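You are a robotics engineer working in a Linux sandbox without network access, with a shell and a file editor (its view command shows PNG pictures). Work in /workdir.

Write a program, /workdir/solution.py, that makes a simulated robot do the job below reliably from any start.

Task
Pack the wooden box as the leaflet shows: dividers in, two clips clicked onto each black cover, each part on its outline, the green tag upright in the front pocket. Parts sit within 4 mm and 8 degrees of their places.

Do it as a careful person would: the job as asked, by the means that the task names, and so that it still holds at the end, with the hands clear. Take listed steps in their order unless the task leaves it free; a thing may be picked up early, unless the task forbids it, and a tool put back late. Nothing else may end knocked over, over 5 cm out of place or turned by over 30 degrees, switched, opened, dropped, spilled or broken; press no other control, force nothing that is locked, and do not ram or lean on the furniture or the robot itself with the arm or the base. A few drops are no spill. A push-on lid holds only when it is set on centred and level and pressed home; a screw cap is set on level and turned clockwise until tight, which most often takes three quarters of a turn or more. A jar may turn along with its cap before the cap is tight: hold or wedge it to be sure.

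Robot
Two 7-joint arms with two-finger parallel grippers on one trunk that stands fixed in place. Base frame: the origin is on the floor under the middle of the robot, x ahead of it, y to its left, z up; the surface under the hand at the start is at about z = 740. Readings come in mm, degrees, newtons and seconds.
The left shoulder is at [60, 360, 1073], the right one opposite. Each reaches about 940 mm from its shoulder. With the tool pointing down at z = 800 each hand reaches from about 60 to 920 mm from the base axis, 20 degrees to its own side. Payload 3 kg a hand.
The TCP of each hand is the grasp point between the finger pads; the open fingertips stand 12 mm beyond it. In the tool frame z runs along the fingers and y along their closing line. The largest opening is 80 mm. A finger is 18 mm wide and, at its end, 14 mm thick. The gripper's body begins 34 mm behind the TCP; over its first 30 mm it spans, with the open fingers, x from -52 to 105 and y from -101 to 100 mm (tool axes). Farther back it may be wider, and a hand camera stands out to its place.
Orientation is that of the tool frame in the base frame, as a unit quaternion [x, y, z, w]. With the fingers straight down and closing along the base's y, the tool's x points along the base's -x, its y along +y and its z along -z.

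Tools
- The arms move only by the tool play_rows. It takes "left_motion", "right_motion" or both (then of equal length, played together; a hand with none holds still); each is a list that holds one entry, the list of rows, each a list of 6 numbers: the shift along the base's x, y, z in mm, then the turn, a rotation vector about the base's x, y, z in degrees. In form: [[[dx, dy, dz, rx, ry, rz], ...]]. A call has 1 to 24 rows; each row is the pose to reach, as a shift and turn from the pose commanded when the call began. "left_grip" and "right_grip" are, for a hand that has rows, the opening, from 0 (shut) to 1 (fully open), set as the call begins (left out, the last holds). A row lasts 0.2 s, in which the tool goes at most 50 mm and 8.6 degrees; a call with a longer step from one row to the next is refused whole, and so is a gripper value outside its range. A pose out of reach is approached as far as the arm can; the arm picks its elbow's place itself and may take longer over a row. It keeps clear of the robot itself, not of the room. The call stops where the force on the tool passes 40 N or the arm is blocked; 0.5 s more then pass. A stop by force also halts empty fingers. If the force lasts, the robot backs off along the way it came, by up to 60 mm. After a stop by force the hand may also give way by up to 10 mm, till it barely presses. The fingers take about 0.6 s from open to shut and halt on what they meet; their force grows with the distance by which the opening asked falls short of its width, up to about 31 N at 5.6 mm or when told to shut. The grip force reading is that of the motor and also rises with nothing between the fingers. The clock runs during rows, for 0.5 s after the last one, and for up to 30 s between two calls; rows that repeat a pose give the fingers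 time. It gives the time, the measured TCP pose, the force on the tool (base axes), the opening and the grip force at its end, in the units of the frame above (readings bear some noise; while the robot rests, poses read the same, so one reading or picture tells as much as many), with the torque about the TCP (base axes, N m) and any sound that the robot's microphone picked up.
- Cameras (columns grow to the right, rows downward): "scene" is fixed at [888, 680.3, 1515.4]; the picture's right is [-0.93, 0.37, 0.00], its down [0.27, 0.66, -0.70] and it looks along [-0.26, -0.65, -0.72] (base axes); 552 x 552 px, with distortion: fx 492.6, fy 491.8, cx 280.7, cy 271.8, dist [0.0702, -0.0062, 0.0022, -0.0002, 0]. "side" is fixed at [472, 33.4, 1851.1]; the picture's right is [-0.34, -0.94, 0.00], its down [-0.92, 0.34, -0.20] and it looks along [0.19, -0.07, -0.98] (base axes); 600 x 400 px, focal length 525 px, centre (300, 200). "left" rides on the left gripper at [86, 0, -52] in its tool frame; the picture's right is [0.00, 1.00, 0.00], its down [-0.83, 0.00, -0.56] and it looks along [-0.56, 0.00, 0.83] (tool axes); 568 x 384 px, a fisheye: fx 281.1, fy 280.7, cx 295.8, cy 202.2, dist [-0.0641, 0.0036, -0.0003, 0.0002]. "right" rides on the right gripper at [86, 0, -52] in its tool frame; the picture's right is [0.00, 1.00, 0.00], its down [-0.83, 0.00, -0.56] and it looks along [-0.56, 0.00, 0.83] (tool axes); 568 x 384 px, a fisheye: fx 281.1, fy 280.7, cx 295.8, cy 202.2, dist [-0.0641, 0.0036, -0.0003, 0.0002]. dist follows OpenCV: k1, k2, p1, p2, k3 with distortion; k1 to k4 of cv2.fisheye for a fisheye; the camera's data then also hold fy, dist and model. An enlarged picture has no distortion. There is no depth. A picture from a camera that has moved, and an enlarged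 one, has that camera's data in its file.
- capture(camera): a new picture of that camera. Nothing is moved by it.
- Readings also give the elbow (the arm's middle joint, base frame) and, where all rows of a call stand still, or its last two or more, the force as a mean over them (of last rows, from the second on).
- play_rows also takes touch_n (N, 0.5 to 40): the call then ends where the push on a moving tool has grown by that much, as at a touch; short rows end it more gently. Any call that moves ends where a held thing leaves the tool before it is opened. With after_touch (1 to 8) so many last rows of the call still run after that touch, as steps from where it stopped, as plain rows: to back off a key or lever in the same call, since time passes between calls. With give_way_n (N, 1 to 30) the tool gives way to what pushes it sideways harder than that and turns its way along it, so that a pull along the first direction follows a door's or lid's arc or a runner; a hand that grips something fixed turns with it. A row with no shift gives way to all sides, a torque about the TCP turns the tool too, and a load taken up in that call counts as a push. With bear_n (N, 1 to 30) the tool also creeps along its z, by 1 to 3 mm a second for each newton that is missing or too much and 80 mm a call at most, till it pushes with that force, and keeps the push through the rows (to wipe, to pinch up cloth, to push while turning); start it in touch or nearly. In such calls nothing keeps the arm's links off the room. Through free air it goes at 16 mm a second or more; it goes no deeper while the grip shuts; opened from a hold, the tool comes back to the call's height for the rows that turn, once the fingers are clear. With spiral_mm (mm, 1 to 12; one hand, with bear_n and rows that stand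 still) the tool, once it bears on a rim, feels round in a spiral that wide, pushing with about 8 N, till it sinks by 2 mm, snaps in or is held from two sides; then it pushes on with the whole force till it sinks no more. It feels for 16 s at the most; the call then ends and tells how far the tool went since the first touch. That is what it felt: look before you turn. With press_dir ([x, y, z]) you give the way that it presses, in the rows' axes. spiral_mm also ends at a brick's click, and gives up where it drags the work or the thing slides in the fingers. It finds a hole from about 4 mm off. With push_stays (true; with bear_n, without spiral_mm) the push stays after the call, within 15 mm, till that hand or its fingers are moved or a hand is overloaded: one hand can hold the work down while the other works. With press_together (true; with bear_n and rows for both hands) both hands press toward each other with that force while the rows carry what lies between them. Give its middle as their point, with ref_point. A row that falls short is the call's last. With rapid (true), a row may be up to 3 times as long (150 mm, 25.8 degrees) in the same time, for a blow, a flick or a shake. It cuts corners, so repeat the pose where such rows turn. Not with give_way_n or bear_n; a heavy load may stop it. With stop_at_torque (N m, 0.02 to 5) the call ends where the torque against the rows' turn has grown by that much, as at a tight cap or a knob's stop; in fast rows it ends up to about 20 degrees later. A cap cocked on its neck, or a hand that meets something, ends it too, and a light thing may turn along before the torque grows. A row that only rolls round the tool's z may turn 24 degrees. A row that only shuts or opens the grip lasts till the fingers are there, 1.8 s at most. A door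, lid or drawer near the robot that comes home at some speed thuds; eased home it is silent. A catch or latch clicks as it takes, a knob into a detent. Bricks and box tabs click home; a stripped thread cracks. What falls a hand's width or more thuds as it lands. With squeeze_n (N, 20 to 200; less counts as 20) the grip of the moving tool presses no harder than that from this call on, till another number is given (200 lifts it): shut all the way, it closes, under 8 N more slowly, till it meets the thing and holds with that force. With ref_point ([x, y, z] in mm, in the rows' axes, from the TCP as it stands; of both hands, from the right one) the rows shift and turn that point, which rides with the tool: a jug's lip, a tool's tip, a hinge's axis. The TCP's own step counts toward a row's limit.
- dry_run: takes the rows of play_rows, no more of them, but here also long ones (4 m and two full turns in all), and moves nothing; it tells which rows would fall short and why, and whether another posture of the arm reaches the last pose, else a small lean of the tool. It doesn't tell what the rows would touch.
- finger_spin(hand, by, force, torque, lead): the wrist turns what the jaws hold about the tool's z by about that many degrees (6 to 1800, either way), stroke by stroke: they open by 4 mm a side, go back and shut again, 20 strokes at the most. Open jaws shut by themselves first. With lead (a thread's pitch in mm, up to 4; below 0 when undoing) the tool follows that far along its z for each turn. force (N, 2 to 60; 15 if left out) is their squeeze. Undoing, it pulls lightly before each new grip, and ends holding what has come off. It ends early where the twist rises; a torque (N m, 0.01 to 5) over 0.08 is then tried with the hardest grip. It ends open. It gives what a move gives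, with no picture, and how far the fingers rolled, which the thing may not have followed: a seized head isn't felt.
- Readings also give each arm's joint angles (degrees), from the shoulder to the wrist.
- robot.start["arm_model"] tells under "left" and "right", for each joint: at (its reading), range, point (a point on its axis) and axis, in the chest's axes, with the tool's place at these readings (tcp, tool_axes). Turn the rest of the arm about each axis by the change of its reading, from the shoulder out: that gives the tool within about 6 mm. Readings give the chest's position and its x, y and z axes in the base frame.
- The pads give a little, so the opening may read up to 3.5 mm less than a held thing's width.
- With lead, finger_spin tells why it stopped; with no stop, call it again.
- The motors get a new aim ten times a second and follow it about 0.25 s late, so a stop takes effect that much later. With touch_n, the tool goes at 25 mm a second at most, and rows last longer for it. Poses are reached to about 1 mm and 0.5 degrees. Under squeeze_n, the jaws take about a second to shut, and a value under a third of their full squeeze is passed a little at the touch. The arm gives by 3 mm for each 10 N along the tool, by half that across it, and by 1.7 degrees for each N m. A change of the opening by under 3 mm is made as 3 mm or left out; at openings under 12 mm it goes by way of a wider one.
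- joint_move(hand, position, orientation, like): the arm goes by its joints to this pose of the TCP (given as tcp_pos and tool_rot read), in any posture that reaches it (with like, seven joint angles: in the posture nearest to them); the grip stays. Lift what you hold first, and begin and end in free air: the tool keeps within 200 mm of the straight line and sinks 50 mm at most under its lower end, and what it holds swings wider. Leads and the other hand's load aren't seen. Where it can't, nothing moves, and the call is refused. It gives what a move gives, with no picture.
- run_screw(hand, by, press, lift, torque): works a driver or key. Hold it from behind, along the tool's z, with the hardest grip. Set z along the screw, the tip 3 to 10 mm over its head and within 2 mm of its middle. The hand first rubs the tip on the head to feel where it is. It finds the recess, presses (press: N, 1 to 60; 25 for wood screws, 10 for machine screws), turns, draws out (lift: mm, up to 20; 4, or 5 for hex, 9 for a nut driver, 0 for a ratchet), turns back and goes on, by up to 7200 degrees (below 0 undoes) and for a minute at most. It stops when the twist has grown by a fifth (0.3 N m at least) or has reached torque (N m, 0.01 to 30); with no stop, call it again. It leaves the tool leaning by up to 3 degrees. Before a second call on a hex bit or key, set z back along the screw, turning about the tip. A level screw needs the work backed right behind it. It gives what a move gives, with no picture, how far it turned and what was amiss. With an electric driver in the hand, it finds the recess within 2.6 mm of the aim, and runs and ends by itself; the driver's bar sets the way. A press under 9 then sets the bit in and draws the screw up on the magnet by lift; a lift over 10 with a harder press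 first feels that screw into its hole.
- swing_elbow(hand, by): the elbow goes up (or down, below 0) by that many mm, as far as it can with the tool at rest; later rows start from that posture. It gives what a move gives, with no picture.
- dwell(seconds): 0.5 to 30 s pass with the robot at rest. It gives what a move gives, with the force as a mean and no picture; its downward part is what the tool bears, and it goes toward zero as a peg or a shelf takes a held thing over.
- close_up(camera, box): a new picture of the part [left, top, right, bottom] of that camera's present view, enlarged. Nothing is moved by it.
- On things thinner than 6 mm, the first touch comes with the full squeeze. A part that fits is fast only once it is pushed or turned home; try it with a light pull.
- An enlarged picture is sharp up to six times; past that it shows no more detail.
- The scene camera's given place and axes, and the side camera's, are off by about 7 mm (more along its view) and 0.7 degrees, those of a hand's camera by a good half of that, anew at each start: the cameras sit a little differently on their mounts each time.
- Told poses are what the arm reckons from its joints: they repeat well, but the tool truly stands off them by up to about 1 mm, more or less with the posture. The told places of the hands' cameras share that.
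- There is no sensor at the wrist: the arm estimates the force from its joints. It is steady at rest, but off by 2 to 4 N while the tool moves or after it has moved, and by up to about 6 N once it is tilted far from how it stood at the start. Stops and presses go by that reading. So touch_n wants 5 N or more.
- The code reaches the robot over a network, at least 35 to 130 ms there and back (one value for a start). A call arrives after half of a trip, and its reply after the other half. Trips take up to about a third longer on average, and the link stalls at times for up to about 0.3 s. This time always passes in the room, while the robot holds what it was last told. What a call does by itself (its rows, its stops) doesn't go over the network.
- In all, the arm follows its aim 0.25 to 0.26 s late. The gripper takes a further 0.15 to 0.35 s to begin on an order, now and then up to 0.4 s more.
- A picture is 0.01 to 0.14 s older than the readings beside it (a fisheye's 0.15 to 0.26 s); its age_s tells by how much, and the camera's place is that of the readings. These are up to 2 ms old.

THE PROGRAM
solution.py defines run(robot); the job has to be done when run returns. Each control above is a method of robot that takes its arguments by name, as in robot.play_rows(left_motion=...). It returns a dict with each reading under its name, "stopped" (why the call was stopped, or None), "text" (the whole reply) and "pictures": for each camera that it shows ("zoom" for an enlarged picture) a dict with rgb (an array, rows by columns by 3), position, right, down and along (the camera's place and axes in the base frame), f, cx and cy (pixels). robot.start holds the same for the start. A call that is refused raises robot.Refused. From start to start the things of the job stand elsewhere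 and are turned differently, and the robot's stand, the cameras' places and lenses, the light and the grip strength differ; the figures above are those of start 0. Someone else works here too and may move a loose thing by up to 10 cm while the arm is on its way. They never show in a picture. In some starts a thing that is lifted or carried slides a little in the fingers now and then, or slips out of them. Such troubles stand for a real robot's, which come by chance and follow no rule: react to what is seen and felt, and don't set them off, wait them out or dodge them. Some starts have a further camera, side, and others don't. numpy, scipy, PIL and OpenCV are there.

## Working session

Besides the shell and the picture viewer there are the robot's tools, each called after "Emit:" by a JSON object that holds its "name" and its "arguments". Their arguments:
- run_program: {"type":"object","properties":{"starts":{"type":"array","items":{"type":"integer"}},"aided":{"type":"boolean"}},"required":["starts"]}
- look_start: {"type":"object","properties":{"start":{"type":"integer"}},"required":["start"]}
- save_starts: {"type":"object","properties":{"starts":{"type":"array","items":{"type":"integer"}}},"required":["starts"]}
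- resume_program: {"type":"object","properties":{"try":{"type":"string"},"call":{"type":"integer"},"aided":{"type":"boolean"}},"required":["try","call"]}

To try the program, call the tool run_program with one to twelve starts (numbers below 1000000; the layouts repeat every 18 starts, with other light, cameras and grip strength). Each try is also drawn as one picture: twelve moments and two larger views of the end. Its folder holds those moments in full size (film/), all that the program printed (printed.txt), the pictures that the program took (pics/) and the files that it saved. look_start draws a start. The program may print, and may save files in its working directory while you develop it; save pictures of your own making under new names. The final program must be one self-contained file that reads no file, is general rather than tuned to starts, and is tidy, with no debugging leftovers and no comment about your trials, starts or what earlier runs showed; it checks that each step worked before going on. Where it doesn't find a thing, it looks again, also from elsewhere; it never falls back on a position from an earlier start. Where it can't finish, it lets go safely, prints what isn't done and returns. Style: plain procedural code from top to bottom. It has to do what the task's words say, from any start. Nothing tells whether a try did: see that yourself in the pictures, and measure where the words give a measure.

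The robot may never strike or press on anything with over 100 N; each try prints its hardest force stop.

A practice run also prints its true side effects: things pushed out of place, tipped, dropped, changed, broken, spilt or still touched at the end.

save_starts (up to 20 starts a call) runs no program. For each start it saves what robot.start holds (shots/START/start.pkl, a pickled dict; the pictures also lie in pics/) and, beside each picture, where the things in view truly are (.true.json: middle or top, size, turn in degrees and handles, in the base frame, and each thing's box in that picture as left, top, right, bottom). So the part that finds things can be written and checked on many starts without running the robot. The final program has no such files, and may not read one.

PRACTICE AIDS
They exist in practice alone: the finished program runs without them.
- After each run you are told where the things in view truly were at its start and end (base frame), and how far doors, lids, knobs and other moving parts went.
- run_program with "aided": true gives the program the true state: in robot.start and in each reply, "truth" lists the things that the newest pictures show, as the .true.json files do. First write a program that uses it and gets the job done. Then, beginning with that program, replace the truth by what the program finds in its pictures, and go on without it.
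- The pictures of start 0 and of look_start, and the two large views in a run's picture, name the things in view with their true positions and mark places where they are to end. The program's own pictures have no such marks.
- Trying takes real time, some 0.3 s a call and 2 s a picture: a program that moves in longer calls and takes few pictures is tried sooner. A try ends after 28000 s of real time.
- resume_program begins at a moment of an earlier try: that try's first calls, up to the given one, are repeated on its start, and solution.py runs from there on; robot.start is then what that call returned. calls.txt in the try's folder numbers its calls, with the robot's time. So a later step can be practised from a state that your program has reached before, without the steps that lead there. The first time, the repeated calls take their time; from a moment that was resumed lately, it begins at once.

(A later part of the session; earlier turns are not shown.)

```bash
cd /workdir && ls && wc -l src/*.py && cat src/00_head.py src/05_pose.py src/10_arm.py
```

```text
dev
old
pics
runs
shots
solution.py
src
start0
   58 src/00_head.py
   73 src/05_pose.py
  116 src/10_arm.py
  109 src/20_see.py
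  167 src/30_fit.py
  213 src/40_find.py
  180 src/50_plan.py
  496 src/60_do.py
   27 src/70_run.py
 1439 total
"""Packs the trim set into the wooden box in the order of the leaflet. Lengths in mm, angles in degrees."""
import cv2
import numpy as np
from scipy import ndimage
from scipy.optimize import least_squares
from scipy.spatial.transform import Rotation

SIDE = {"left": 1, "right": -1}
OTHER = {"left": "right", "right": "left"}
ARM_LENGTH = 719.0
DOWN = np.diag([-1.0, 1.0, -1.0])
TABLE = 740.0
TOTE = 76.0
LEAFLET_SLOPE = 1.25
MAP_LOW, MAP_HIGH, MAP_PITCH = (200.0, -850.0), (1150.0, 850.0), 3.0

# The box in its own frame: the origin is the middle of its floor and the pocket is toward -y.
FLOOR = 10.0
RIM = 48.0
BOX_INNER = (141.0, 108.0)
BOX_SEAM = (146.0, 113.0)
BOX_OUTER = (152.0, 119.0)
COLUMN = {"cover": -96.0, "cup": 0.0, "bezel": 96.0}
ROWS = (-55.0, 55.0)
CROSS_SLOTS = (-48.0, 48.0)
POCKET = (85.0, -122.5, 10.0)

# The things in their own frames: the origin is the middle of the foot.
SIZE = {kind: np.array(size, float) for kind, size in dict(
    long=(290, 4, 46), short=(224, 4, 46), tag=(60, 4, 64),
    cover=(42, 96, 15), bezel=(44, 96, 17), cup=(44, 96, 30), clip=(20, 20, 24)).items()}
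COUNT = dict(long=1, short=2, tag=1, cover=2, bezel=2, cup=2, clip=4)
DIVIDERS = ("long", "short")
PLATES = DIVIDERS + ("tag",)
RACK_FOOT = 6.0
RACK_BARS = (-73.0, 73.0)
SOCKETS = (-24.0, 24.0)
SOCKET_FLOOR, SOCKET_TOP = 8.9, 13.0

# The leaflet's steps: what goes where in the box, and its turn there.
STEPS = ([("long", (0, 0, 0), 0)] + [("short", (x, 0, 0), 90) for x in CROSS_SLOTS]
         + [("cover", (COLUMN["cover"], y, 0), 0) for y in ROWS]
         + [("clip", (COLUMN["cover"], y + socket, SOCKET_FLOOR), 0) for y in ROWS for socket in SOCKETS]
         + [(kind, (COLUMN[kind], y, 0), 0) for kind in ("cup", "bezel") for y in ROWS] + [("tag", POCKET, 0)])

RETRIES = ((0, 0), (0, 0), (1.3, 0), (-1.3, 0), (0, 1.3), (0, -1.3))
ANY, DARK, LIGHT, LINE = 0, 1, -1, 2

S = {}


class Stuck(Exception):
    """The job can't go on."""


class Lost(Exception):
    """The carried thing has left the fingers."""


# ------------------------------------------------------------------ poses

def framed(p, axes):
    pose = np.eye(4)
    pose[:3, :3], pose[:3, 3] = axes, p
    return pose


def pose_at(p, yaw=0.0):
    return framed(p, Rotation.from_euler("z", yaw, degrees=True).as_matrix())


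def tool_at(p, yaw, pitch=0.0, roll=0.0):
    """The tool pointing down, its camera behind it as seen along `yaw`, leaning ahead by `pitch`."""
    return framed(p, Rotation.from_euler("ZYX", [yaw, -pitch, roll], degrees=True).as_matrix() @ DOWN)


def nudge(change):
    """The pose for a shift and a rotation vector."""
    return framed(change[:3], Rotation.from_rotvec(change[3:], degrees=True).as_matrix())


def change_of(start, end):
    """The shift and rotation vector, in the base's axes, from one pose to another."""
    return np.r_[end[:3, 3] - start[:3, 3], Rotation.from_matrix(end[:3, :3] @ start[:3, :3].T).as_rotvec(degrees=True)]


def shifted(pose, by):
    return framed(pose[:3, 3] + by, pose[:3, :3])


def raised(pose, by):
    return shifted(pose, [0, 0, by])


def placed(pose, points):
    return np.asarray(points, float) @ pose[:3, :3].T + pose[:3, 3]


def within(pose, points):
    return (np.asarray(points, float) - pose[:3, 3]) @ pose[:3, :3]


def yaw_of(pose):
    return np.degrees(np.arctan2(pose[1, 0], pose[0, 0]))


def tilt_of(pose):
    return np.degrees(np.arccos(min(1.0, pose[2, 2])))


def wrap(angle, period=360.0):
    return (angle + period / 2) % period - period / 2


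def seat_of(step):
    """Where a step's thing belongs, in the box's frame."""
    return pose_at(*STEPS[step][1:])


def packed(*kinds):
    return [thing for thing in S["things"] if thing["step"] is not None and thing["kind"] in kinds]


def steps_left():
    return [step for step in range(len(STEPS)) if all(thing["step"] != step for thing in S["things"])]


def corners_of(kind):
    x, y, z = SIZE[kind] / [2, 2, 1]
    return np.array([(a, b, c) for a in (-x, x) for b in (-y, y) for c in (0, z)])


# ------------------------------------------------------------------ moving the arms

def tool_pose(hand):
    return framed(S["read"][hand + "_tcp_pos"], Rotation.from_quat(S["read"][hand + "_tool_rot"]).as_matrix())


def width(hand):
    return S["read"][hand + "_width"]


def push(hand):
    return S["read"][hand + "_contact_force"][2]


def holding(hand, way):
    return way["span"] - 4 < width(hand) < way["span"] + 3.5


def load_of(hand):
    """What this hand carries, if anything: the thing, the way it is gripped and its pose in the tool's frame."""
    return S["load"] if S["load"] and S["load"]["hand"] == hand else None


def bearing(hand, p):
    """The direction of p as seen from the hand's shoulder."""
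    d = np.asarray(p)[:2] - S["shoulder"][hand][:2]
    return np.degrees(np.arctan2(d[1], d[0]))


def easy_yaw(hand, p):
    """The yaw that puts the last joint in the middle of its range."""
    return bearing(hand, p) - SIDE[hand] * 50


def angles(hand, pose):
    """Yaw, pitch and roll of a tool pose; the yaw is the whole turn that the wrist would take."""
    yaw, pitch, roll = Rotation.from_matrix(pose[:3, :3] @ DOWN).as_euler("ZYX", degrees=True)
    middle = easy_yaw(hand, pose[:3, 3])
    return np.array([middle + wrap(yaw - middle), -pitch, roll])


def reach_left(hand, pose):
    """How far the arm could still stretch at this tool pose."""
    d = S["shoulder"][hand] - placed(pose, [0, 0, -207])
    height = d @ pose[:3, 2]
    return ARM_LENGTH - np.hypot(np.linalg.norm(d - height * pose[:3, 2]) - 88, height)


def in_reach(hand, pose):
    """The pose, drawn back toward the shoulder if the arm is too short for it."""
    back = -pose_at([0, 0, 0], bearing(hand, pose[:3, 3]))[:3, 0]
    for _ in range(200):
        if reach_left(hand, pose) < 3:
            pose = shifted(pose, 2 * back)
    return pose


def between(hand, start, end, step):
    """Tool poses along the straight way from one pose to another, easing in and out."""
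    a, b = np.r_[start[:3, 3], angles(hand, start)], np.r_[end[:3, 3], angles(hand, end)]
    count = int(max(1, np.ceil(np.linalg.norm((b - a)[:3]) / step), np.ceil(np.linalg.norm((b - a)[3:]) / 7)))
    shares = np.arange(1, count + 1) / count
    if count >= 4:
        shares = np.r_[(0.4 + np.arange(count) * (count - 0.8) / (count - 1)) / count, 1.0]
    return [tool_at(q[:3], *q[3:]) for q in a + np.outer(shares, b - a)]


def play(hand, poses, **options):
    """Play tool poses as rows; False if the arm was stopped or fell short."""
    for first in range(0, len(poses), 24):
        part = poses[first:first + 24]
        rows = np.round([change_of(S["aim"][hand], pose) for pose in part], 3).tolist()
        S["read"] = S["robot"].play_rows(**{hand + "_motion": [rows]}, **options)
        S["heard"] += S["read"].get("heard", "")
        stopped = S["read"]["stopped"] or "out of reach" in S["read"]["text"]
        S["aim"][hand] = tool_pose(hand) if stopped else part[-1]
        if stopped:
            note("stop", hand, S["read"]["stopped"], tool_pose(hand)[:3, 3], "for", part[-1][:3, 3], S["read"][hand + "_joint angles"])
        if load_of(hand) and not holding(hand, S["load"]["way"]):
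            raise Lost
        if stopped:
            return False
    return True


def move(hand, pose, step=35.0, rest=0, **options):
    """Go straight to a pose, `step` mm a row at the most, then hold still for `rest` rows."""
    return play(hand, between(hand, S["aim"][hand], pose, step) + [pose] * rest, **options)


def set_grip(hand, opening):
    play(hand, [S["aim"][hand]] * 2, **{hand + "_grip": opening / 80})


def trimmed(hand, pose):
    """The pose to command so that the tool, which lags its aim a little, comes to `pose`."""
    lag = change_of(tool_pose(hand), S["aim"][hand])
    return framed(pose[:3, 3] + lag[:3], nudge(lag)[:3, :3] @ pose[:3, :3])


def settle(hand, pose):
    """Bring the measured tool pose onto a nearby pose."""
    for _ in range(3):
        miss = change_of(tool_pose(hand), pose)
        if np.abs(miss[:3]).max() > 0.2 or np.abs(miss[3:]).max() > 0.2:
            move(hand, trimmed(hand, pose), step=8, rest=1)


def lower(hand, pose, step=2.0):
    """Go down to a pose slowly and stop at a touch; gives how far above it the tool ended."""
    goal = trimmed(hand, pose)
    if not move(hand, goal, step=step, touch_n=8):
        move(hand, goal, step=1.0, touch_n=8)
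    return tool_pose(hand)[2, 3] - pose[2, 3]
```

```bash
cd /workdir && cat src/20_see.py src/30_fit.py
```

```text
# ------------------------------------------------------------------ pictures

def told_camera(picture):
    u, _, v = np.linalg.svd(np.array([picture["right"], picture["down"], picture["along"]]).T)
    return framed(picture["position"], u @ v)


def view_of(hand, picture):
    """A picture with the pose of the tool that took it and the blocks (fingers, body) in its way."""
    axes = told_camera(picture)[:3, :3] @ S["told mount"][hand][:3, :3].T
    half = width(hand) / 2
    blocks = [((-28, -105, -80), (28, 105, -33))]
    for side in (-1, 1):
        for depth, near, far, low, high in ((10, 0, 16, -8, 13), (11, 3, 28, -24, -6), (13, 9, 45, -36, -18)):
            ys = sorted([side * (half + near), side * (half + far)])
            blocks.append(((-depth, ys[0], low), (depth, ys[1], high)))
    return dict(picture, hand=hand, tool=framed(tool_pose(hand)[:3, 3], axes), blocks=blocks, colour=picture["rgb"].astype(np.float32))


def look(hand, at=None, span=None):
    """Take a picture; with `at` and `span`, enlarged to that many mm round that point."""
    if at is None:
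        return view_of(hand, S["robot"].capture(camera=hand)["pictures"][hand])
    whole = view_of(hand, S["lens"][hand])
    whole["tool"] = tool_pose(hand)
    rows, columns = whole["rgb"].shape[:2]
    half = np.clip(whole["f"] * span / 2 / np.linalg.norm(eye(whole) - at), 40, rows / 2 - 2)
    middle = np.clip(project(whole, at), half + 1, np.array([columns, rows]) - half - 1)
    box = [int(v) for v in (*(middle - half), *(middle + half))]
    return view_of(hand, S["robot"].close_up(camera=hand, box=box)["pictures"]["zoom"])


def camera(view):
    return view["tool"] @ S["mount"][view["hand"]]


def eye(view):
    return camera(view)[:3, 3]


def project(view, points):
    q = within(camera(view), points)
    if view.get("model") == "fisheye":
        radius = np.hypot(q[..., 0], q[..., 1]) + 1e-9
        angle = np.arctan2(radius, q[..., 2])
        scale = angle * np.polyval([*view["dist"][::-1], 1], angle ** 2) / radius
    else:
        scale = 1 / np.maximum(q[..., 2], 1e-3)
    return q[..., :2] * scale[..., None] * [view["f"], view.get("fy", view["f"])] + [view["cx"], view["cy"]]


def blocked(start, points, low, high):
    """Whether the sight lines from `start` to the points pass through the block low..high."""
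    along = points - start
    along = np.where(np.abs(along) < 1e-9, 1e-9, along)
    a, b = (np.asarray(low) - start) / along, (np.asarray(high) - start) / along
    enter, leave = np.minimum(a, b).max(-1), np.maximum(a, b).min(-1)
    return (enter < leave) & (enter < 1) & (leave > 0)


def cell_of(points):
    """A number for the compartment, wall or outside that points of the box's frame lie over."""
    x, y = points[..., 0], points[..., 1]
    inner = (np.abs(x) < BOX_INNER[0] - 1) & (np.abs(y) < BOX_INNER[1] - 1)
    outer = (np.abs(x) < BOX_OUTER[0] + 1) & (np.abs(y) < BOX_OUTER[1] + 1)
    cell = 0
    for divider in packed(*DIVIDERS):
        cell = 3 * cell + np.digitize(within(seat_of(divider["step"]), points)[..., 1], [-3, 3])
    return np.where(inner, cell, np.where(outer, -1, -2))


def sees(view, points):
    """Which points are in the picture and not behind the hand or the walls of the box."""
    rows, columns = view["rgb"].shape[:2]
    u = project(view, points)
    seen = (u > 4).all(-1) & (u < [columns - 5, rows - 5]).all(-1)
    q = within(camera(view), points)
    seen &= q[..., 2] > 0.5 * np.linalg.norm(q, axis=-1)
    start, ends = within(view["tool"], eye(view)), within(view["tool"], points[seen])
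    clear = ~np.any([blocked(start, ends, low, high) for low, high in view["blocks"]], axis=0)
    if S["box"] is not None:
        start, ends = within(S["box"], eye(view)), within(S["box"], points[seen])
        share = np.clip((RIM - 3 - ends[:, 2]) / (start[2] - ends[:, 2]), 0, 1)
        clear &= cell_of(ends) == cell_of(ends + (start - ends) * share[:, None])
    seen[seen] = clear
    return seen


def sample(image, pixels):
    flat = pixels.reshape(len(pixels), -1, 2).astype(np.float32)
    values = cv2.remap(image, flat, None, cv2.INTER_LINEAR, borderMode=cv2.BORDER_REPLICATE)
    return values.reshape(pixels.shape[:-1] + image.shape[2:])


def grid(low, high, pitch):
    """Ground points from low to high; rows run along y and columns along x."""
    return np.stack(np.meshgrid(np.arange(low[0], high[0], pitch), np.arange(low[1], high[1], pitch)), -1)


def from_above(view, ground, z):
    """The picture laid on the level z, and how sharp it is there (0 where it shows nothing)."""
    points = np.dstack([ground, np.full(ground.shape[:2], z)])
    rays = eye(view) - points
    sharp = rays[..., 2] / np.linalg.norm(rays, axis=-1) ** 2 * 250
    coarse = sees(view, points[::3, ::3]).astype(np.uint8)
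    seen = cv2.erode(coarse, np.ones((3, 3))).repeat(3, 0).repeat(3, 1)[:len(points), :points.shape[1]]
    return sample(view["colour"], project(view, points)), (seen * sharp ** 2).astype(np.float32)


# ------------------------------------------------------------------ edge models of the things
# An edge sample is a row of: point, direction (outside on its right) and how it looks.

def strokes(corners, looks, gap=4.0):
    corners = np.asarray(corners, float)
    steps = np.diff(corners, axis=0)
    lengths = np.linalg.norm(steps, axis=1) + 1e-9
    marks = np.r_[0, np.cumsum(lengths)]
    count = max(1, round(marks[-1] / gap))
    at = (np.arange(count) + 0.5) * marks[-1] / count
    k = np.searchsorted(marks, at) - 1
    along = steps[k] / lengths[k, None]
    return np.c_[corners[k] + along * (at - marks[k])[:, None], along, np.full(count, looks)]


def ring(half_x, half_y, radius, z, looks, middle=(0, 0), gap=4.0):
    """Samples along a level rectangle with round corners."""
    corners = [(middle[0] + sx * (half_x - radius) + radius * np.cos(a),
                middle[1] + sy * (half_y - radius) + radius * np.sin(a), z)
               for k, (sx, sy) in enumerate(((1, 1), (-1, 1), (-1, -1), (1, -1)))
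               for a in np.linspace(k, k + 1, 10) * np.pi / 2]
    return strokes(corners + corners[:1], looks, gap)


def facing(edges, seen_from):
    """For each sample of a ring, the tangent of the angle by which its wall faces the eye."""
    to_eye = seen_from - edges[:, :3]
    return (to_eye[:, 0] * edges[:, 4] - to_eye[:, 1] * edges[:, 3]) / np.abs(to_eye[:, 2])


def plate_edges(kind, seen_from, carried):
    """Both edges of a standing plate's top and its outline; the lower part only while it is carried."""
    x, y, z = SIZE[kind] / [2, 2, 1]
    rows = [ring(x, y, 0, z, ANY, gap=x / 18)]
    for end in (-1, 1):
        for face in (-1, 1):
            if (seen_from[0] * end > x) != (seen_from[1] * face > y):
                rows.append(strokes([(end * x, face * y, 2 if carried else z - 30), (end * x, face * y, z - 2)], ANY, 1.2))
        rows.append(strokes([(end * x, -1.0, z), (end * x, 1.0, z)], ANY, 0.5))
    if carried:
        foot = ring(x, y, 0, 0, ANY, gap=x / 18)
        rows.append(foot[facing(foot, seen_from) > 0.1])
    return np.vstack(rows)


def clip_edges(seen_from):
    flange, foot = ring(9.8, 9.8, 9.8, 6.0, LIGHT, gap=1.6), ring(8, 8, 8, 0.4, ANY, gap=1.6)
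    flange[facing(flange, seen_from) > 0.7, 6] = ANY
    ray = seen_from - flange[:, :3]
    passing = [np.linalg.norm((flange[:, :3] + ray * ((z - 6) / ray[:, 2:]))[:, :2], axis=1) for z in (9, 13, 17, 21)]
    rows = [flange[np.min(passing, axis=0) > 7], foot[facing(foot, seen_from) > 0.75], ring(3, 3, 3, 24, LIGHT, gap=1.6)]
    if np.hypot(*seen_from[:2]) > 0.5 * seen_from[2]:
        across = np.array([-seen_from[1], seen_from[0], 0]) / np.hypot(*seen_from[:2]) * 5.9
        rows += [strokes([side * across + [0, 0, 14], side * across + [0, 0, 20]], ANY, 1.2) for side in (-1, 1)]
    return np.vstack(rows)


def socket_edges(y, gap):
    return np.vstack([ring(r, r, r, SOCKET_TOP, looks, (0, y), gap) for r, looks in ((9.3, DARK), (11.7, LIGHT))])


def cover_edges(seen_from, clips):
    top, foot = ring(20.8, 47.5, 9, 14.5, DARK, gap=2.5), ring(21, 47.75, 9, 1.5, DARK, gap=2.5)
    rows = [top[facing(top, seen_from) <= 0], foot[facing(foot, seen_from) > 0], ring(18.4, 45.3, 7, 14.5, DARK, gap=4)]
    for y in SOCKETS:
        socket = np.array([0, y, SOCKET_FLOOR])
        filled = any(np.linalg.norm(clip - socket) < 15 for clip in clips)
        rows.append(clip_edges(seen_from - socket) + [*socket, 0, 0, 0, 0] if filled else socket_edges(y, 2.5))
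    return np.vstack(rows)


def edges_of(kind, pose, seen_from):
    """The edges, in its own frame, that a thing at this pose shows to an eye at `seen_from`."""
    seen_from = within(pose, seen_from)
    if kind == "box":
        rows = [ring(*BOX_SEAM, 0, RIM, LINE, gap=8), ring(*BOX_INNER, 0, RIM, ANY, gap=12), ring(*BOX_OUTER, 0, RIM, ANY, gap=12)]
        return np.vstack(rows + [ring(22.3, 47.3, 4, 0, LINE, STEPS[step][1], 6) for step in steps_left() if STEPS[step][0] in COLUMN])
    if kind == "cover":
        return cover_edges(seen_from, [within(pose, clip["pose"][:3, 3]) for clip in packed("clip")])
    if kind == "socket":
        return socket_edges(0, 1.2)
    if kind == "cup":
        return np.vstack([ring(22.1, 48, 13, 30, ANY, gap=3), ring(18.2, 44.1, 9.5, 30, DARK, gap=3)])
    if kind == "bezel":
        return np.vstack([ring(21.6, 47.2, 0, 17, ANY, gap=3)] + [ring(14.3, 17.7, 0, 17, ANY, (0, y), 3) for y in (-21, 21)])
    return clip_edges(seen_from) if kind == "clip" else plate_edges(kind, seen_from, S["load"] is not None)


# ------------------------------------------------------------------ fitting the models to pictures

def edge_strengths(view, pixels, across, looks, unit, steps):
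    """Edge strength at half units along the normal through each pixel, `steps` to either side."""
    along = across[:, ::-1] * [1, -1]
    offsets = np.arange(-steps - 8, steps + 9) / 2
    spots = (pixels[:, None, None] + unit[:, None, None, None] * (
        across[:, None, None] * offsets[:, None, None] + along[:, None, None] * np.arange(-2, 3)[:, None]))
    colour = sample(view["colour"], spots).mean(2)
    level = ndimage.uniform_filter1d(colour.mean(2), 33, axis=1, mode="wrap") + 15
    slope = ndimage.gaussian_filter1d(colour, 1.8, axis=1, order=1) * 4.5
    dip = ndimage.gaussian_filter1d(colour.mean(2), 2.4, axis=1, order=2) * 17
    looks = looks[:, None]
    strength = np.select([looks == ANY, looks == LINE], [np.sqrt((slope ** 2).mean(2)), dip], slope.mean(2) * looks)
    return np.maximum(strength / level, 0)[:, 8:-8]


def align(kind, pose, views, spread, frame=None, mount_spread=np.zeros(6), search=True):
    """Move a pose by about `spread` (mm and degrees in `frame`) till the model lies on the pictures.

    With `mount_spread` the camera's seat on the hand is fitted too. Gives the pose, the share of the
    visible edges that were found and the share of the model that was visible."""
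    frame = pose if frame is None else frame
    hand, spread = views[0]["hand"], np.r_[spread, mount_spread]
    mount, scales, back = S["mount"][hand], np.diag(spread)[spread > 0], np.linalg.inv(frame) @ pose

    def moved(x):
        S["mount"][hand] = mount @ nudge((x @ scales)[6:])
        return frame @ nudge((x @ scales)[:6]) @ back

    x, dice = np.zeros(len(scales)), np.random.default_rng(0).normal(size=(2000, len(scales)))
    for wide in (True, False, False, False)[0 if search else 1:]:
        slopes, strengths, total = [], [], 0
        for view in views:
            now = moved(x)
            edges = edges_of(kind, now, eye(view))
            total += len(edges)
            edges = edges[sees(view, placed(now, edges[:, :3]))]
            if len(edges) == 0:
                continue
            points = placed(now, edges[:, :3])
            pixels = project(view, points)
            along = project(view, placed(now, edges[:, :3] + 0.05 * edges[:, 3:6])) - pixels
            across = along[:, ::-1] * [-1, 1] / (np.linalg.norm(along, axis=1)[:, None] + 1e-9)
            unit = np.maximum(1, view["f"] / np.linalg.norm(points - eye(view), axis=1) / 2.5)
            steps = 90 if wide else 8
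            strengths.append(edge_strengths(view, pixels, across, edges[:, 6], unit, steps))
            shifts = [project(view, placed(moved(x + 0.01 * e), edges[:, :3])) - pixels for e in np.eye(len(x))]
            slopes.append(np.einsum("kni,ni->nk", shifts, across) * 200 / unit[:, None])
        if sum(map(len, slopes)) < 8:
            return moved(0 * x), 0.0, 0.0
        slopes, strengths = np.vstack(slopes), np.vstack(strengths)
        scores, each = strengths / (strengths + 0.12), np.arange(len(slopes))
        if wide:
            typical, parents = np.median(np.linalg.norm(slopes, axis=1)), x[None]
            for share in (1, 0.3, 0.15, 0.07, 0.03):
                soft = ndimage.gaussian_filter1d(scores, max(0.5, share * typical / 10), axis=1)
                trials = np.vstack([parents, parents[np.arange(len(dice)) % len(parents)] + share * dice])
                index = np.clip(np.rint(trials @ slopes.T).astype(int) + steps, 0, 2 * steps)
                ranks = np.argsort(0.002 * (trials ** 2).sum(1) - soft[each, index].mean(1))
                parents = trials[ranks[:int(2 + 60 * share)]]
            x = parents[0]
            continue
        middle = strengths[:, 1:-1]
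        peaks = (middle >= strengths[:, :-2]) & (middle > strengths[:, 2:])
        k = np.argmax(peaks * scores[:, 1:-1] * np.exp(-(np.arange(1 - steps, steps) / 5) ** 2), axis=1) + 1
        a, b, c = strengths[each, k - 1], strengths[each, k], strengths[each, k + 1]
        found = peaks[each, k - 1] & (b > 0.03)
        offsets = k - steps + found * (a - c) / np.minimum(2 * (a - 2 * b + c), -1e-9)
        change = 0 * x
        for _ in range(6):
            miss = offsets - slopes @ change
            weights = found * scores[each, k] / (1 + (miss / 1.2) ** 2) * 0.3
            change = np.linalg.solve(slopes.T * weights @ slopes + np.eye(len(x)), slopes.T * weights @ offsets - x)
        x = x + change
    clear = np.clip((b - strengths.mean(1)) / 0.05, 0, 1) * (b > 0.7 * strengths.max(1))
    return moved(x), np.mean(found * (np.abs(miss) < 2) * clear), len(slopes) / total
```

```bash
cd /workdir && cat src/40_find.py src/50_plan.py
```

```text
# ------------------------------------------------------------------ finding things

def tints(view, colour):
    """Brightness, warmth (red over blue) and greenness of colours, as logarithms against the table."""
    c = np.log(colour + 6) - S["grey"][view["hand"]]
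    return c.mean(-1), c[..., 0] - c[..., 2], c[..., 1] - c[..., 0]


def table_grey(views):
    """The colour that one camera gives the bare table."""
    ground, colours = grid((300, -600), (880, 600), 10), []
    for view in views:
        colour, sharp = from_above(view, ground, TABLE)
        colours.append(np.log(colour[sharp > 0.05] + 6))
    colours = np.vstack(colours)
    return np.median(colours[np.abs(colours[:, 0] - colours[:, 2]) < 0.35], axis=0)


def voted(views, ground, z, test):
    """For each spot on the level z, the share of the views that show a colour which passes the test."""
    passed, total = 0, 1e-4
    for view in views:
        colour, sharp = from_above(view, ground, z)
        passed = passed + sharp * test(*tints(view, cv2.blur(colour, (2, 2))))
        total = total + sharp
    return passed / total


def edge_field(views, ground, z):
    """Edge directions on the level z as doubled angles, averaged over the views."""
    field, total = np.zeros(ground.shape, np.float32), 1e-4
    for view in views:
        colour, sharp = from_above(view, ground, z)
        colour = cv2.GaussianBlur(colour, (0, 0), 0.7)
        gx, gy = cv2.Sobel(colour, -1, 1, 0) / 4, cv2.Sobel(colour, -1, 0, 1) / 4
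        xx, yy, xy = (gx * gx).mean(2), (gy * gy).mean(2), (gx * gy).mean(2)
        weight = sharp ** 1.5 / (xx + yy + (0.07 * (cv2.blur(colour.mean(2), (5, 5)) + 15)) ** 2)
        field += np.dstack([xx - yy, 2 * xy]) * weight[..., None]
        total = total + sharp ** 1.5
    return field / np.atleast_3d(total)


def matches(maps, ground, points, weights, yaws, count, apart):
    """The best (score, x, y, yaw) for points with weights(yaw) laid on the maps."""
    pitch = ground[0, 1, 0] - ground[0, 0, 0]
    half = int(np.linalg.norm(points, axis=1).max() / pitch) + 2
    best, best_yaw = np.full(ground.shape[:2], -9.0, np.float32), np.zeros(ground.shape[:2])
    for yaw in yaws:
        cells = np.rint(points @ pose_at([0, 0, 0], yaw)[:2, :2].T / pitch).astype(int) + half
        kernel = np.zeros((2 * half + 1, 2 * half + 1, maps.shape[2]), np.float32)
        np.add.at(kernel, (cells[:, 1], cells[:, 0]), weights(yaw))
        score = sum(cv2.filter2D(maps[..., k], -1, kernel[..., k], borderType=cv2.BORDER_CONSTANT) for k in range(maps.shape[2]))
        best_yaw[score > best] = yaw
        best = np.maximum(best, score)
    found = []
    for _ in range(count):
        k = np.unravel_index(np.argmax(best), best.shape)
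        found.append((best[k], *ground[k], best_yaw[k]))
        best[np.linalg.norm(ground - ground[k], axis=2) < apart] = -9
    return found


def rough_box(views, low, high):
    """Where a wood-coloured rim of the box's size stands."""
    ground = grid(low, high, 4.0)
    wood = voted(views, ground, TABLE + FLOOR + RIM, lambda light, warm, green: (warm > 0.28) & (light > -1.1))
    bands = [ring(BOX_OUTER[0] + out, BOX_OUTER[1] + out, 0, 0, ANY)[:, :2] for out in (-12, -5, 5, 12)]
    weights = np.concatenate([np.full(len(band), sign / len(band)) for band, sign in zip(bands, (0.5, 0.5, -0.5, -0.5))])
    _, x, y, yaw = matches(np.atleast_3d(wood).astype(np.float32), ground, np.vstack(bands), lambda yaw: weights[:, None],
                           np.arange(0, 180, 2.0), 1, 1)[0]
    return pose_at([x, y, TABLE + FLOOR], yaw)


def calibrate(views):
    """Fit one hand camera's seat, and the box, to views of the empty box from different sides."""
    hand, start = views[0]["hand"], S["box"]
    seen = []
    for view in views:
        pose, _, _ = align("box", start, [view], [9, 9, 7, 0, 0, 2])
        pose, quality, _ = align("box", pose, [view], [2, 2, 2, 0.5, 0.5, 0.5])
        if quality > 0.7:
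            seen.append((view, np.linalg.inv(camera(view)) @ pose))
    if len(seen) < 3:
        return False
    told, corners = S["mount"][hand], [(x, y, 0) for x in (-100, 100) for y in (-80, 80)]

    def misfit(x):
        box = start @ pose_at([x[0], x[1], 0], x[2])
        misses = [placed(view["tool"] @ told @ nudge(x[3:]) @ pose, corners) - placed(box, corners) for view, pose in seen]
        return np.r_[np.ravel(misses), x[3:6] / 10, x[6:] / 0.7]

    x = least_squares(misfit, np.zeros(9)).x
    S["mount"][hand], S["box"] = told @ nudge(x[3:]), start @ pose_at([x[0], x[1], 0], x[2])
    S["box"], quality, _ = align("box", S["box"], [view for view, _ in seen], [2, 2, 0, 0, 0, 0.3],
                                 mount_spread=[2, 2, 2, 0.3, 0.3, 0.3], search=False)
    return quality > 0.7


def label_match(box, views):
    """How well the words on the box's floor read as they should with the box this way round."""
    total = 0.0
    for kind, x in COLUMN.items():
        word = cv2.putText(np.zeros((80, 300), np.uint8), kind.upper(), (5, 65), cv2.FONT_HERSHEY_SIMPLEX, 2, 255, 7)
        left, top, wide, high = cv2.boundingRect(word)
        half = 6.5 if kind == "cup" else 4.2
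        for y in ROWS:
            ground = grid((x - 19, y - half), (x + 19, y + half), 0.5)[::-1]
            points = placed(box, np.dstack([ground, np.zeros(ground.shape[:2])]))
            ink = cv2.resize(word[top:top + high, left:left + wide], ground.shape[1::-1], interpolation=cv2.INTER_AREA)
            for view in views:
                if sees(view, points).all():
                    total -= np.corrcoef(ink.ravel(), sample(view["colour"], project(view, points)).mean(2).ravel())[0, 1]
    return total


def colours_at(views, pose, spots):
    """Brightness, warmth and greenness of those spots of a thing that the views show."""
    points = placed(pose, spots)
    rows = [np.array(tints(view, sample(view["colour"], project(view, points)[None])[0]))[:, sees(view, points)] for view in views]
    return np.hstack(rows)


def coloured(kind, light, warm, green):
    """Whether a colour can belong to a thing of this kind."""
    if kind in PLATES:
        return (green > 0.2) & (warm > -0.4) if kind == "tag" else (warm > 0.2) & (green < -0.1)
    return (np.abs(warm + 0.02) < 0.17) & (np.abs(green) < 0.12)


def right_colour(kind, pose, views):
    """Whether a thing at this pose has the colour of its kind and stands out as it should."""
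    x, y, z = SIZE[kind] / [2, 2, 1]
    if kind == "clip":
        spots = ring(1.5, 1.5, 1.5, z, ANY, gap=1.5)
    elif kind in PLATES:
        spots = strokes([(2 - x, 0, z - 1), (x - 2, 0, z - 1)], ANY)
    else:
        spots = ring(x - (5 if kind == "cover" else 2.5), y - 4, 9, z, ANY)
    own = colours_at(views, pose, spots[:, :3])
    around = colours_at(views, pose, ring(x + 9, y + 9, 9, z / 2, ANY)[:, :3])
    if own.shape[1] == 0 or around.shape[1] == 0:
        return False
    on_table = dict(cover=(-9, -0.95), cup=(-0.6, 0.35), bezel=(-0.6, 9), clip=(0.1, 9))
    in_box = dict(cover=(-9, -0.2), cup=(-0.3, 9), bezel=(0, 9), clip=(0.1, 9))
    low, high = (on_table if pose[2, 3] < TABLE + 5 else in_box).get(kind, (-9, 9))
    return coloured(kind, *np.median(own, axis=1)) and low < np.median(own[0]) - np.percentile(around[0], 60) < high


def best_views(views, p, count):
    """The views that show the point p from nearest above."""
    near = [view for view in views if sees(view, np.array([p]))[0]]
    return sorted(near, key=lambda view: np.linalg.norm((eye(view) - p) * [1.5, 1.5, 1]))[:count]


def covers(pose, half, points):
    """Which ground points lie in the rectangle of half sizes `half` round a pose."""
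    return (np.abs((points[..., :2] - pose[:2, 3]) @ pose_at([0, 0, 0], yaw_of(pose))[:2, :2]) < half[:2]).all(-1)


def find(kind, views, low, high, foot, others):
    """Upright things of a kind that stand at the height `foot` clear of `others`: poses, the best first."""
    level = 6.0 if kind == "clip" else SIZE[kind][2]
    edges = edges_of(kind, np.eye(4), [0, 0, 1e4])
    edges = edges[np.abs(edges[:, 2] - level) < 1]
    ground = grid(low, high, 1.5 if kind == "clip" else 2.0)
    taken = height_at(S["room"], ground) > 0
    for pose, half in others:
        taken |= covers(pose, half, ground)
    colour = voted(views, ground, foot + level - (8 if kind in PLATES else 0), lambda *tint: coloured(kind, *tint))
    maps = np.dstack([edge_field(views, ground, foot + level), cv2.dilate(colour, np.ones((3, 3)))]).astype(np.float32) * ~taken[..., None]
    doubled = 2 * np.arctan2(edges[:, 4], edges[:, 3])
    beyond = np.array([(side * (SIZE[kind][0] / 2 + d), 0) for side in (-1, 1) for d in (10, 16, 22, 28) if kind in PLATES]).reshape(-1, 2)

    def weights(yaw):
        angles = doubled + np.radians(2 * yaw)
        return np.vstack([np.c_[-np.cos(angles), -np.sin(angles), np.ones(len(edges))] / len(edges), np.tile([0, 0, -0.05], (len(beyond), 1))])

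    yaws = [0] if kind == "clip" else np.arange(0, 180, 1.5 if SIZE[kind][0] > 200 else 5.0)
    found = []
    for score, x, y, yaw in matches(maps, ground, np.vstack([edges[:, :2], beyond]), weights, yaws, 8, 18):
        near = best_views(views, [x, y, foot + level], 2)
        if score > 1.3 and near:
            spread = [8 if kind in PLATES else 2.5, 2.5, 0, 0, 0, 0 if kind == "clip" else 150 / SIZE[kind].max()]
            fits = [align(kind, pose_at([x, y, foot], yaw), [view], spread) for view in near]
            pose, quality, _ = max(fits, key=lambda fit: fit[1] * fit[2])
            if score + quality > 2 and right_colour(kind, pose, near):
                found.append((2 * score + quality, pose))
    return [pose for _, pose in sorted(found, key=lambda candidate: -candidate[0])]


# ------------------------------------------------------------------ what stands in the way

def height_at(heights, points):
    cells = np.rint((points[..., :2] - MAP_LOW) / MAP_PITCH).astype(int)
    return heights[np.clip(cells[..., 1], 0, heights.shape[0] - 1), np.clip(cells[..., 0], 0, heights.shape[1] - 1)]


def map_room(views):
    """Heights over the table of the blue totes and of the leaflet, which leans away from the robot."""
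    ground = grid(MAP_LOW, MAP_HIGH, MAP_PITCH)
    low, high = (ndimage.binary_opening(voted(views, ground, z, lambda light, warm, green: warm < -0.3) > 0.75, iterations=2)
                 for z in (TABLE, TABLE + TOTE))
    heights = TOTE * (ndimage.binary_dilation(low, iterations=5) & ndimage.binary_dilation(high))
    paper = voted(views, ground, TABLE, lambda light, warm, green: (green < -0.025) & (light > 0) & (warm < 0.22)) > 0.4
    labels, count = ndimage.label(ndimage.binary_opening(ndimage.binary_closing(paper, iterations=3), iterations=2))
    if count:
        sheet = labels == 1 + np.argmax(np.bincount(labels.ravel())[1:])
        hull = cv2.fillConvexPoly(np.zeros(sheet.shape, np.uint8), cv2.convexHull(cv2.findNonZero(sheet.astype(np.uint8))), 1)
        depth = np.cumsum(np.maximum.accumulate(ndimage.binary_dilation(hull, iterations=2), axis=1), axis=1)
        heights = np.maximum(heights, depth * MAP_PITCH * LEAFLET_SLOPE)
    return heights


# ------------------------------------------------------------------ choosing how to hold a thing

def grip(tips, yaw, before, after, span, lean, cost=0, hold=0):
    """A way to hold a thing: fingertips and tool yaw in its frame, the openings used, the lean allowed."""
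    return dict(tips=np.array(tips, float), yaw=yaw, before=before, after=after, span=span, lean=lean, cost=cost, hold=hold)


GRIPS = {
    "long": [grip((0, 0, 32), 0, 30, 20, 4, 16)],
    "short": [grip((-30, 0, 32), 0, 30, 20, 4, 16)],
    "tag": [grip((0, 0, 49), yaw, 76, 72, 60, 24) for yaw in (-90, 90)]
           + [grip((0, 0, 46), yaw, 26, 20, 4, 24, cost=25) for yaw in (0, 180)],
    "cover": [grip((0, 0, 7), 90, 0, 0, 11.5, 8, hold=20), grip((0, 0, 4), 90, 58, 54, 42, 38, cost=20)],
    "cup": [grip((0, 0, 19.5), 90, 60, 46.5, 42, 38)]
           + [grip((0, 45, 18), yaw, 18, 14, 3.5, 38, cost=40) for yaw in (0, 180)],
    "bezel": [grip((0, 0, 7), 0, 22, 14, 7.5, 16), grip((0, 0, 4), 90, 60, 56, 43, 38, cost=20)],
    "clip": [grip((0, 0, 9.5), 0, 28, 17, 12, 24)],
}


def tool_on(way, pitch, roll=0):
    """The tool's pose in the frame of the thing that it holds."""
    axes = tool_at([0, 0, 0], way["yaw"], pitch, roll)[:3, :3]
    return framed(way["tips"] + [0, 0, 5 + 6 * abs(np.sin(np.radians(pitch)))] - 7 * axes[:, 2], axes)


def twins(kind, pose):
    """The poses in which a thing looks and fits the same."""
    return [pose @ pose_at([0, 0, 0], yaw) for yaw in np.arange(0, 360, dict(clip=6, tag=360).get(kind, 180))]


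def lattice(low, high, gap=4.0):
    axes = [np.linspace(a, b, int(np.ceil(abs(b - a) / gap)) + 1) for a, b in zip(low, high)]
    return np.stack(np.meshgrid(*axes), -1).reshape(-1, 3)


BODY = np.vstack([lattice((-24, -101, -35.5), (24, 101, -35.5), 6), lattice((-32, -101, -50), (32, 101, -50), 12),
                  lattice((-52, -28, -46), (-30, 28, -46), 7), lattice((70, -20, -42), (105, 20, -42), 7),
                  lattice((-55, -55, -110), (110, 55, -110), 22), lattice((-65, -65, -190), (65, 65, -190), 26)])


def finger_points(opening):
    profile = [(0, 12), (4, 12), (8, 12), (11, 12), (14.5, 12), (14.5, 3), (14.5, -6), (17.5, -10.5), (20.5, -15), (23.5, -19.5),
               (26.5, -24), (32, -29), (38, -33)]
    return np.array([(x, side * (opening / 2 + y), z) for y, z in profile for x in (-9, -4.5, 0, 4.5, 9) for side in (-1, 1)])


def block_of(thing):
    """An upright block round a thing: its pose, half sizes and top."""
    flat = pose_at(placed(thing["pose"], [0, 0, SIZE[thing["kind"]][2] / 2]) * [1, 1, 0], yaw_of(thing["pose"]))
    corners = within(flat, placed(thing["pose"], corners_of(thing["kind"])))
    return flat, np.abs(corners[:, :2]).max(0), corners[:, 2].max()


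def obstacles(but=None):
    """Upright blocks for the box, the holders and every thing except one."""
    if S["box"] is None:
        return []
    box, floor = S["box"], S["box"][2, 3]
    (inner_x, inner_y), (outer_x, outer_y) = BOX_INNER, BOX_OUTER
    parts = [((0, 0), (outer_x, outer_y), 0), (POCKET[:2], (34, 6), 33)]
    for side in (-1, 1):
        parts += [((side * (inner_x + outer_x) / 2, 0), ((outer_x - inner_x) / 2, outer_y), RIM),
                  ((0, side * (inner_y + outer_y) / 2), (outer_x, (outer_y - inner_y) / 2), RIM),
                  ((side * (outer_x + 6), 0), (7, 65), RIM - 8)]
    blocks = [(box @ pose_at([*middle, 0]), np.array(half), floor + top) for middle, half, top in parts]
    blocks += [(slot, np.array((86, 24)), TABLE + 24) for slot in S["rack"]] + [(slot, np.array((36, 16)), TABLE + 24) for slot in S["stand"]]
    return blocks + [block_of(thing) for thing in S["things"] if but is None or (thing is not but and thing["on"] is not but)]


def gap_to(points, blocks):
    """The least distance from points to the blocks."""
    gap = np.inf
    for pose, half, top in blocks:
        near = points[points[:, 2] < top + 30]
        if len(near):
            local = np.abs((near[:, :2] - pose[:2, 3]) @ pose[:2, :2]) - half
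            gap = min(gap, np.maximum(local.max(1), near[:, 2] - top).min())
    return gap


def room_gap(points):
    return (points[:, 2] - TABLE - height_at(S["room"], points)).min()


def strain(hand, tool, opening, blocks, own):
    """How awkward a tool pose is; infinite if it is out of reach or the hand would touch something."""
    reach, twist = reach_left(hand, tool), abs(angles(hand, tool)[0] - easy_yaw(hand, tool[:3, 3]))
    inward = 410 - np.linalg.norm((placed(tool, [0, 0, -207]) - S["shoulder"][hand])[:2])
    if reach < 3 or twist > 140 or inward > 90:
        return np.inf
    body, fingers = placed(tool, BODY), placed(tool, finger_points(opening))
    gap = min(gap_to(body, blocks + [own]), gap_to(fingers, blocks), room_gap(body) - 3, room_gap(fingers) + 0.5, 25)
    return np.inf if gap < 1 else 40 / gap + 80 / reach + max(0, twist - 90) / 5 + max(0, inward) / 4


def easiest(hand, kind, pose, way, pitch, opening, blocks, rolls=(0,)):
    """The least awkward tool pose that holds a thing standing at `pose` in this way: cost, thing's pose, roll."""
    own, best = block_of(dict(kind=kind, pose=pose)), (np.inf, None, 0)
    for roll in rolls:
        for twin in twins(kind, pose):
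            if 1.5 * abs(roll) < best[0]:
                cost = 1.5 * abs(roll) + strain(hand, twin @ tool_on(way, pitch, roll), opening, blocks, own)
                best = min(best, (cost, twin, roll), key=lambda option: option[0])
    return best


def holds_at(kind, pose, blocks, picking):
    """For each hand, grip and pitch that works at a pose, the easiest tool pose there."""
    found = {}
    for hand in SIDE:
        for k, way in enumerate(GRIPS[kind]):
            rolls = (0, -5, 5, -9, 9, -13, 13) if picking and kind in COLUMN else (0,)
            for pitch in (p for p in (0, -8, 8, -16, 16, -24, 24, -31, 31, -38, 38) if abs(p) <= way["lean"]):
                option = easiest(hand, kind, pose, way, pitch, way["before" if picking else "after"], blocks, rolls)
                if np.isfinite(option[0]):
                    found[hand, k, pitch] = option
    return found


def base_cost(kind, key):
    return GRIPS[kind][key[1]]["cost"] + abs(key[2]) * (3 if kind == "clip" else 1)


def resting_places(thing, blocks):
    """Poses at which a thing can be set down for a new grip, the nearest to it and the box first."""
    kind = thing["kind"]
    if kind in PLATES:
        spots = [slot for slot in S["rack"] if not any(covers(slot, np.array([150, 10]), other["pose"][:3, 3])
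                                                       for other in S["things"] if other is not thing and other["step"] is None)]
        if kind == "tag":
            spots = [slot @ pose_at([x, 0, 0], yaw) for slot in spots for x in RACK_BARS for yaw in (0, 180)]
            spots += [slot @ pose_at([0, 0, 0], yaw) for slot in S["stand"] for yaw in (0, 180)]
    else:
        spots = []
        for x, y in grid((400, -480), (720, 500), 40).reshape(-1, 2):
            around = lattice((x - 70, y - 70, TABLE + 5), (x + 70, y + 70, TABLE + 5), 10)
            if room_gap(around) > 0 and gap_to(around, blocks) > 0:
                spots += [pose_at([x, y, TABLE], yaw) for yaw in ([0] if kind == "clip" else range(0, 180, 30))]
    return sorted(spots, key=lambda spot: np.linalg.norm((spot - thing["pose"])[:2, 3]) + np.linalg.norm((spot - S["box"])[:2, 3]))


def first_resting_place(thing, keys, onward, blocks):
    """The nearest resting place that one of the holds `keys` gets to and one of `onward`, if any, takes it from."""
    kind = thing["kind"]

    def works(key, spot, opening):
        way = GRIPS[kind][key[1]]
        cost, twin, _ = easiest(key[0], kind, spot, way, key[2], way[opening], blocks)
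        return twin if cost < 18 else None

    for spot in resting_places(thing, blocks):
        if not onward or any(works(key, spot, "before") is not None for key in onward[:3]):
            for key in keys[:3]:
                twin = works(key, spot, "after")
                if twin is not None:
                    return key, twin
    return None


def plan(things, goal):
    """Choose a thing and how to carry it: straight to the goal, or else to a place where it can be taken anew."""
    kind, best = things[0]["kind"], None
    for thing in things:
        blocks = obstacles(but=thing)
        picks, puts = holds_at(kind, thing["pose"], blocks, True), holds_at(kind, goal, blocks, False)
        options = [(base_cost(kind, key) + picks[key][0] + puts[key][0], key, puts[key][1], True) for key in picks if key in puts]
        if picks and puts and min((option[0] for option in options), default=np.inf) > 70:
            keys, onward = (sorted(holds, key=lambda key: base_cost(kind, key) + holds[key][0]) for holds in (picks, puts))
            relay = first_resting_place(thing, keys, onward, blocks)
            if relay:
                cost = base_cost(kind, relay[0]) + picks[relay[0]][0] + base_cost(kind, onward[0]) + puts[onward[0]][0]
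                options.append((cost + 40, *relay, False))
        for cost, key, end, direct in options:
            if best is None or cost < best["cost"]:
                best = dict(cost=cost, thing=thing, key=key, hand=key[0], way=GRIPS[kind][key[1]], pitch=key[2], start=picks[key][1],
                            roll=picks[key][2], end=end, direct=direct)
    return best
```

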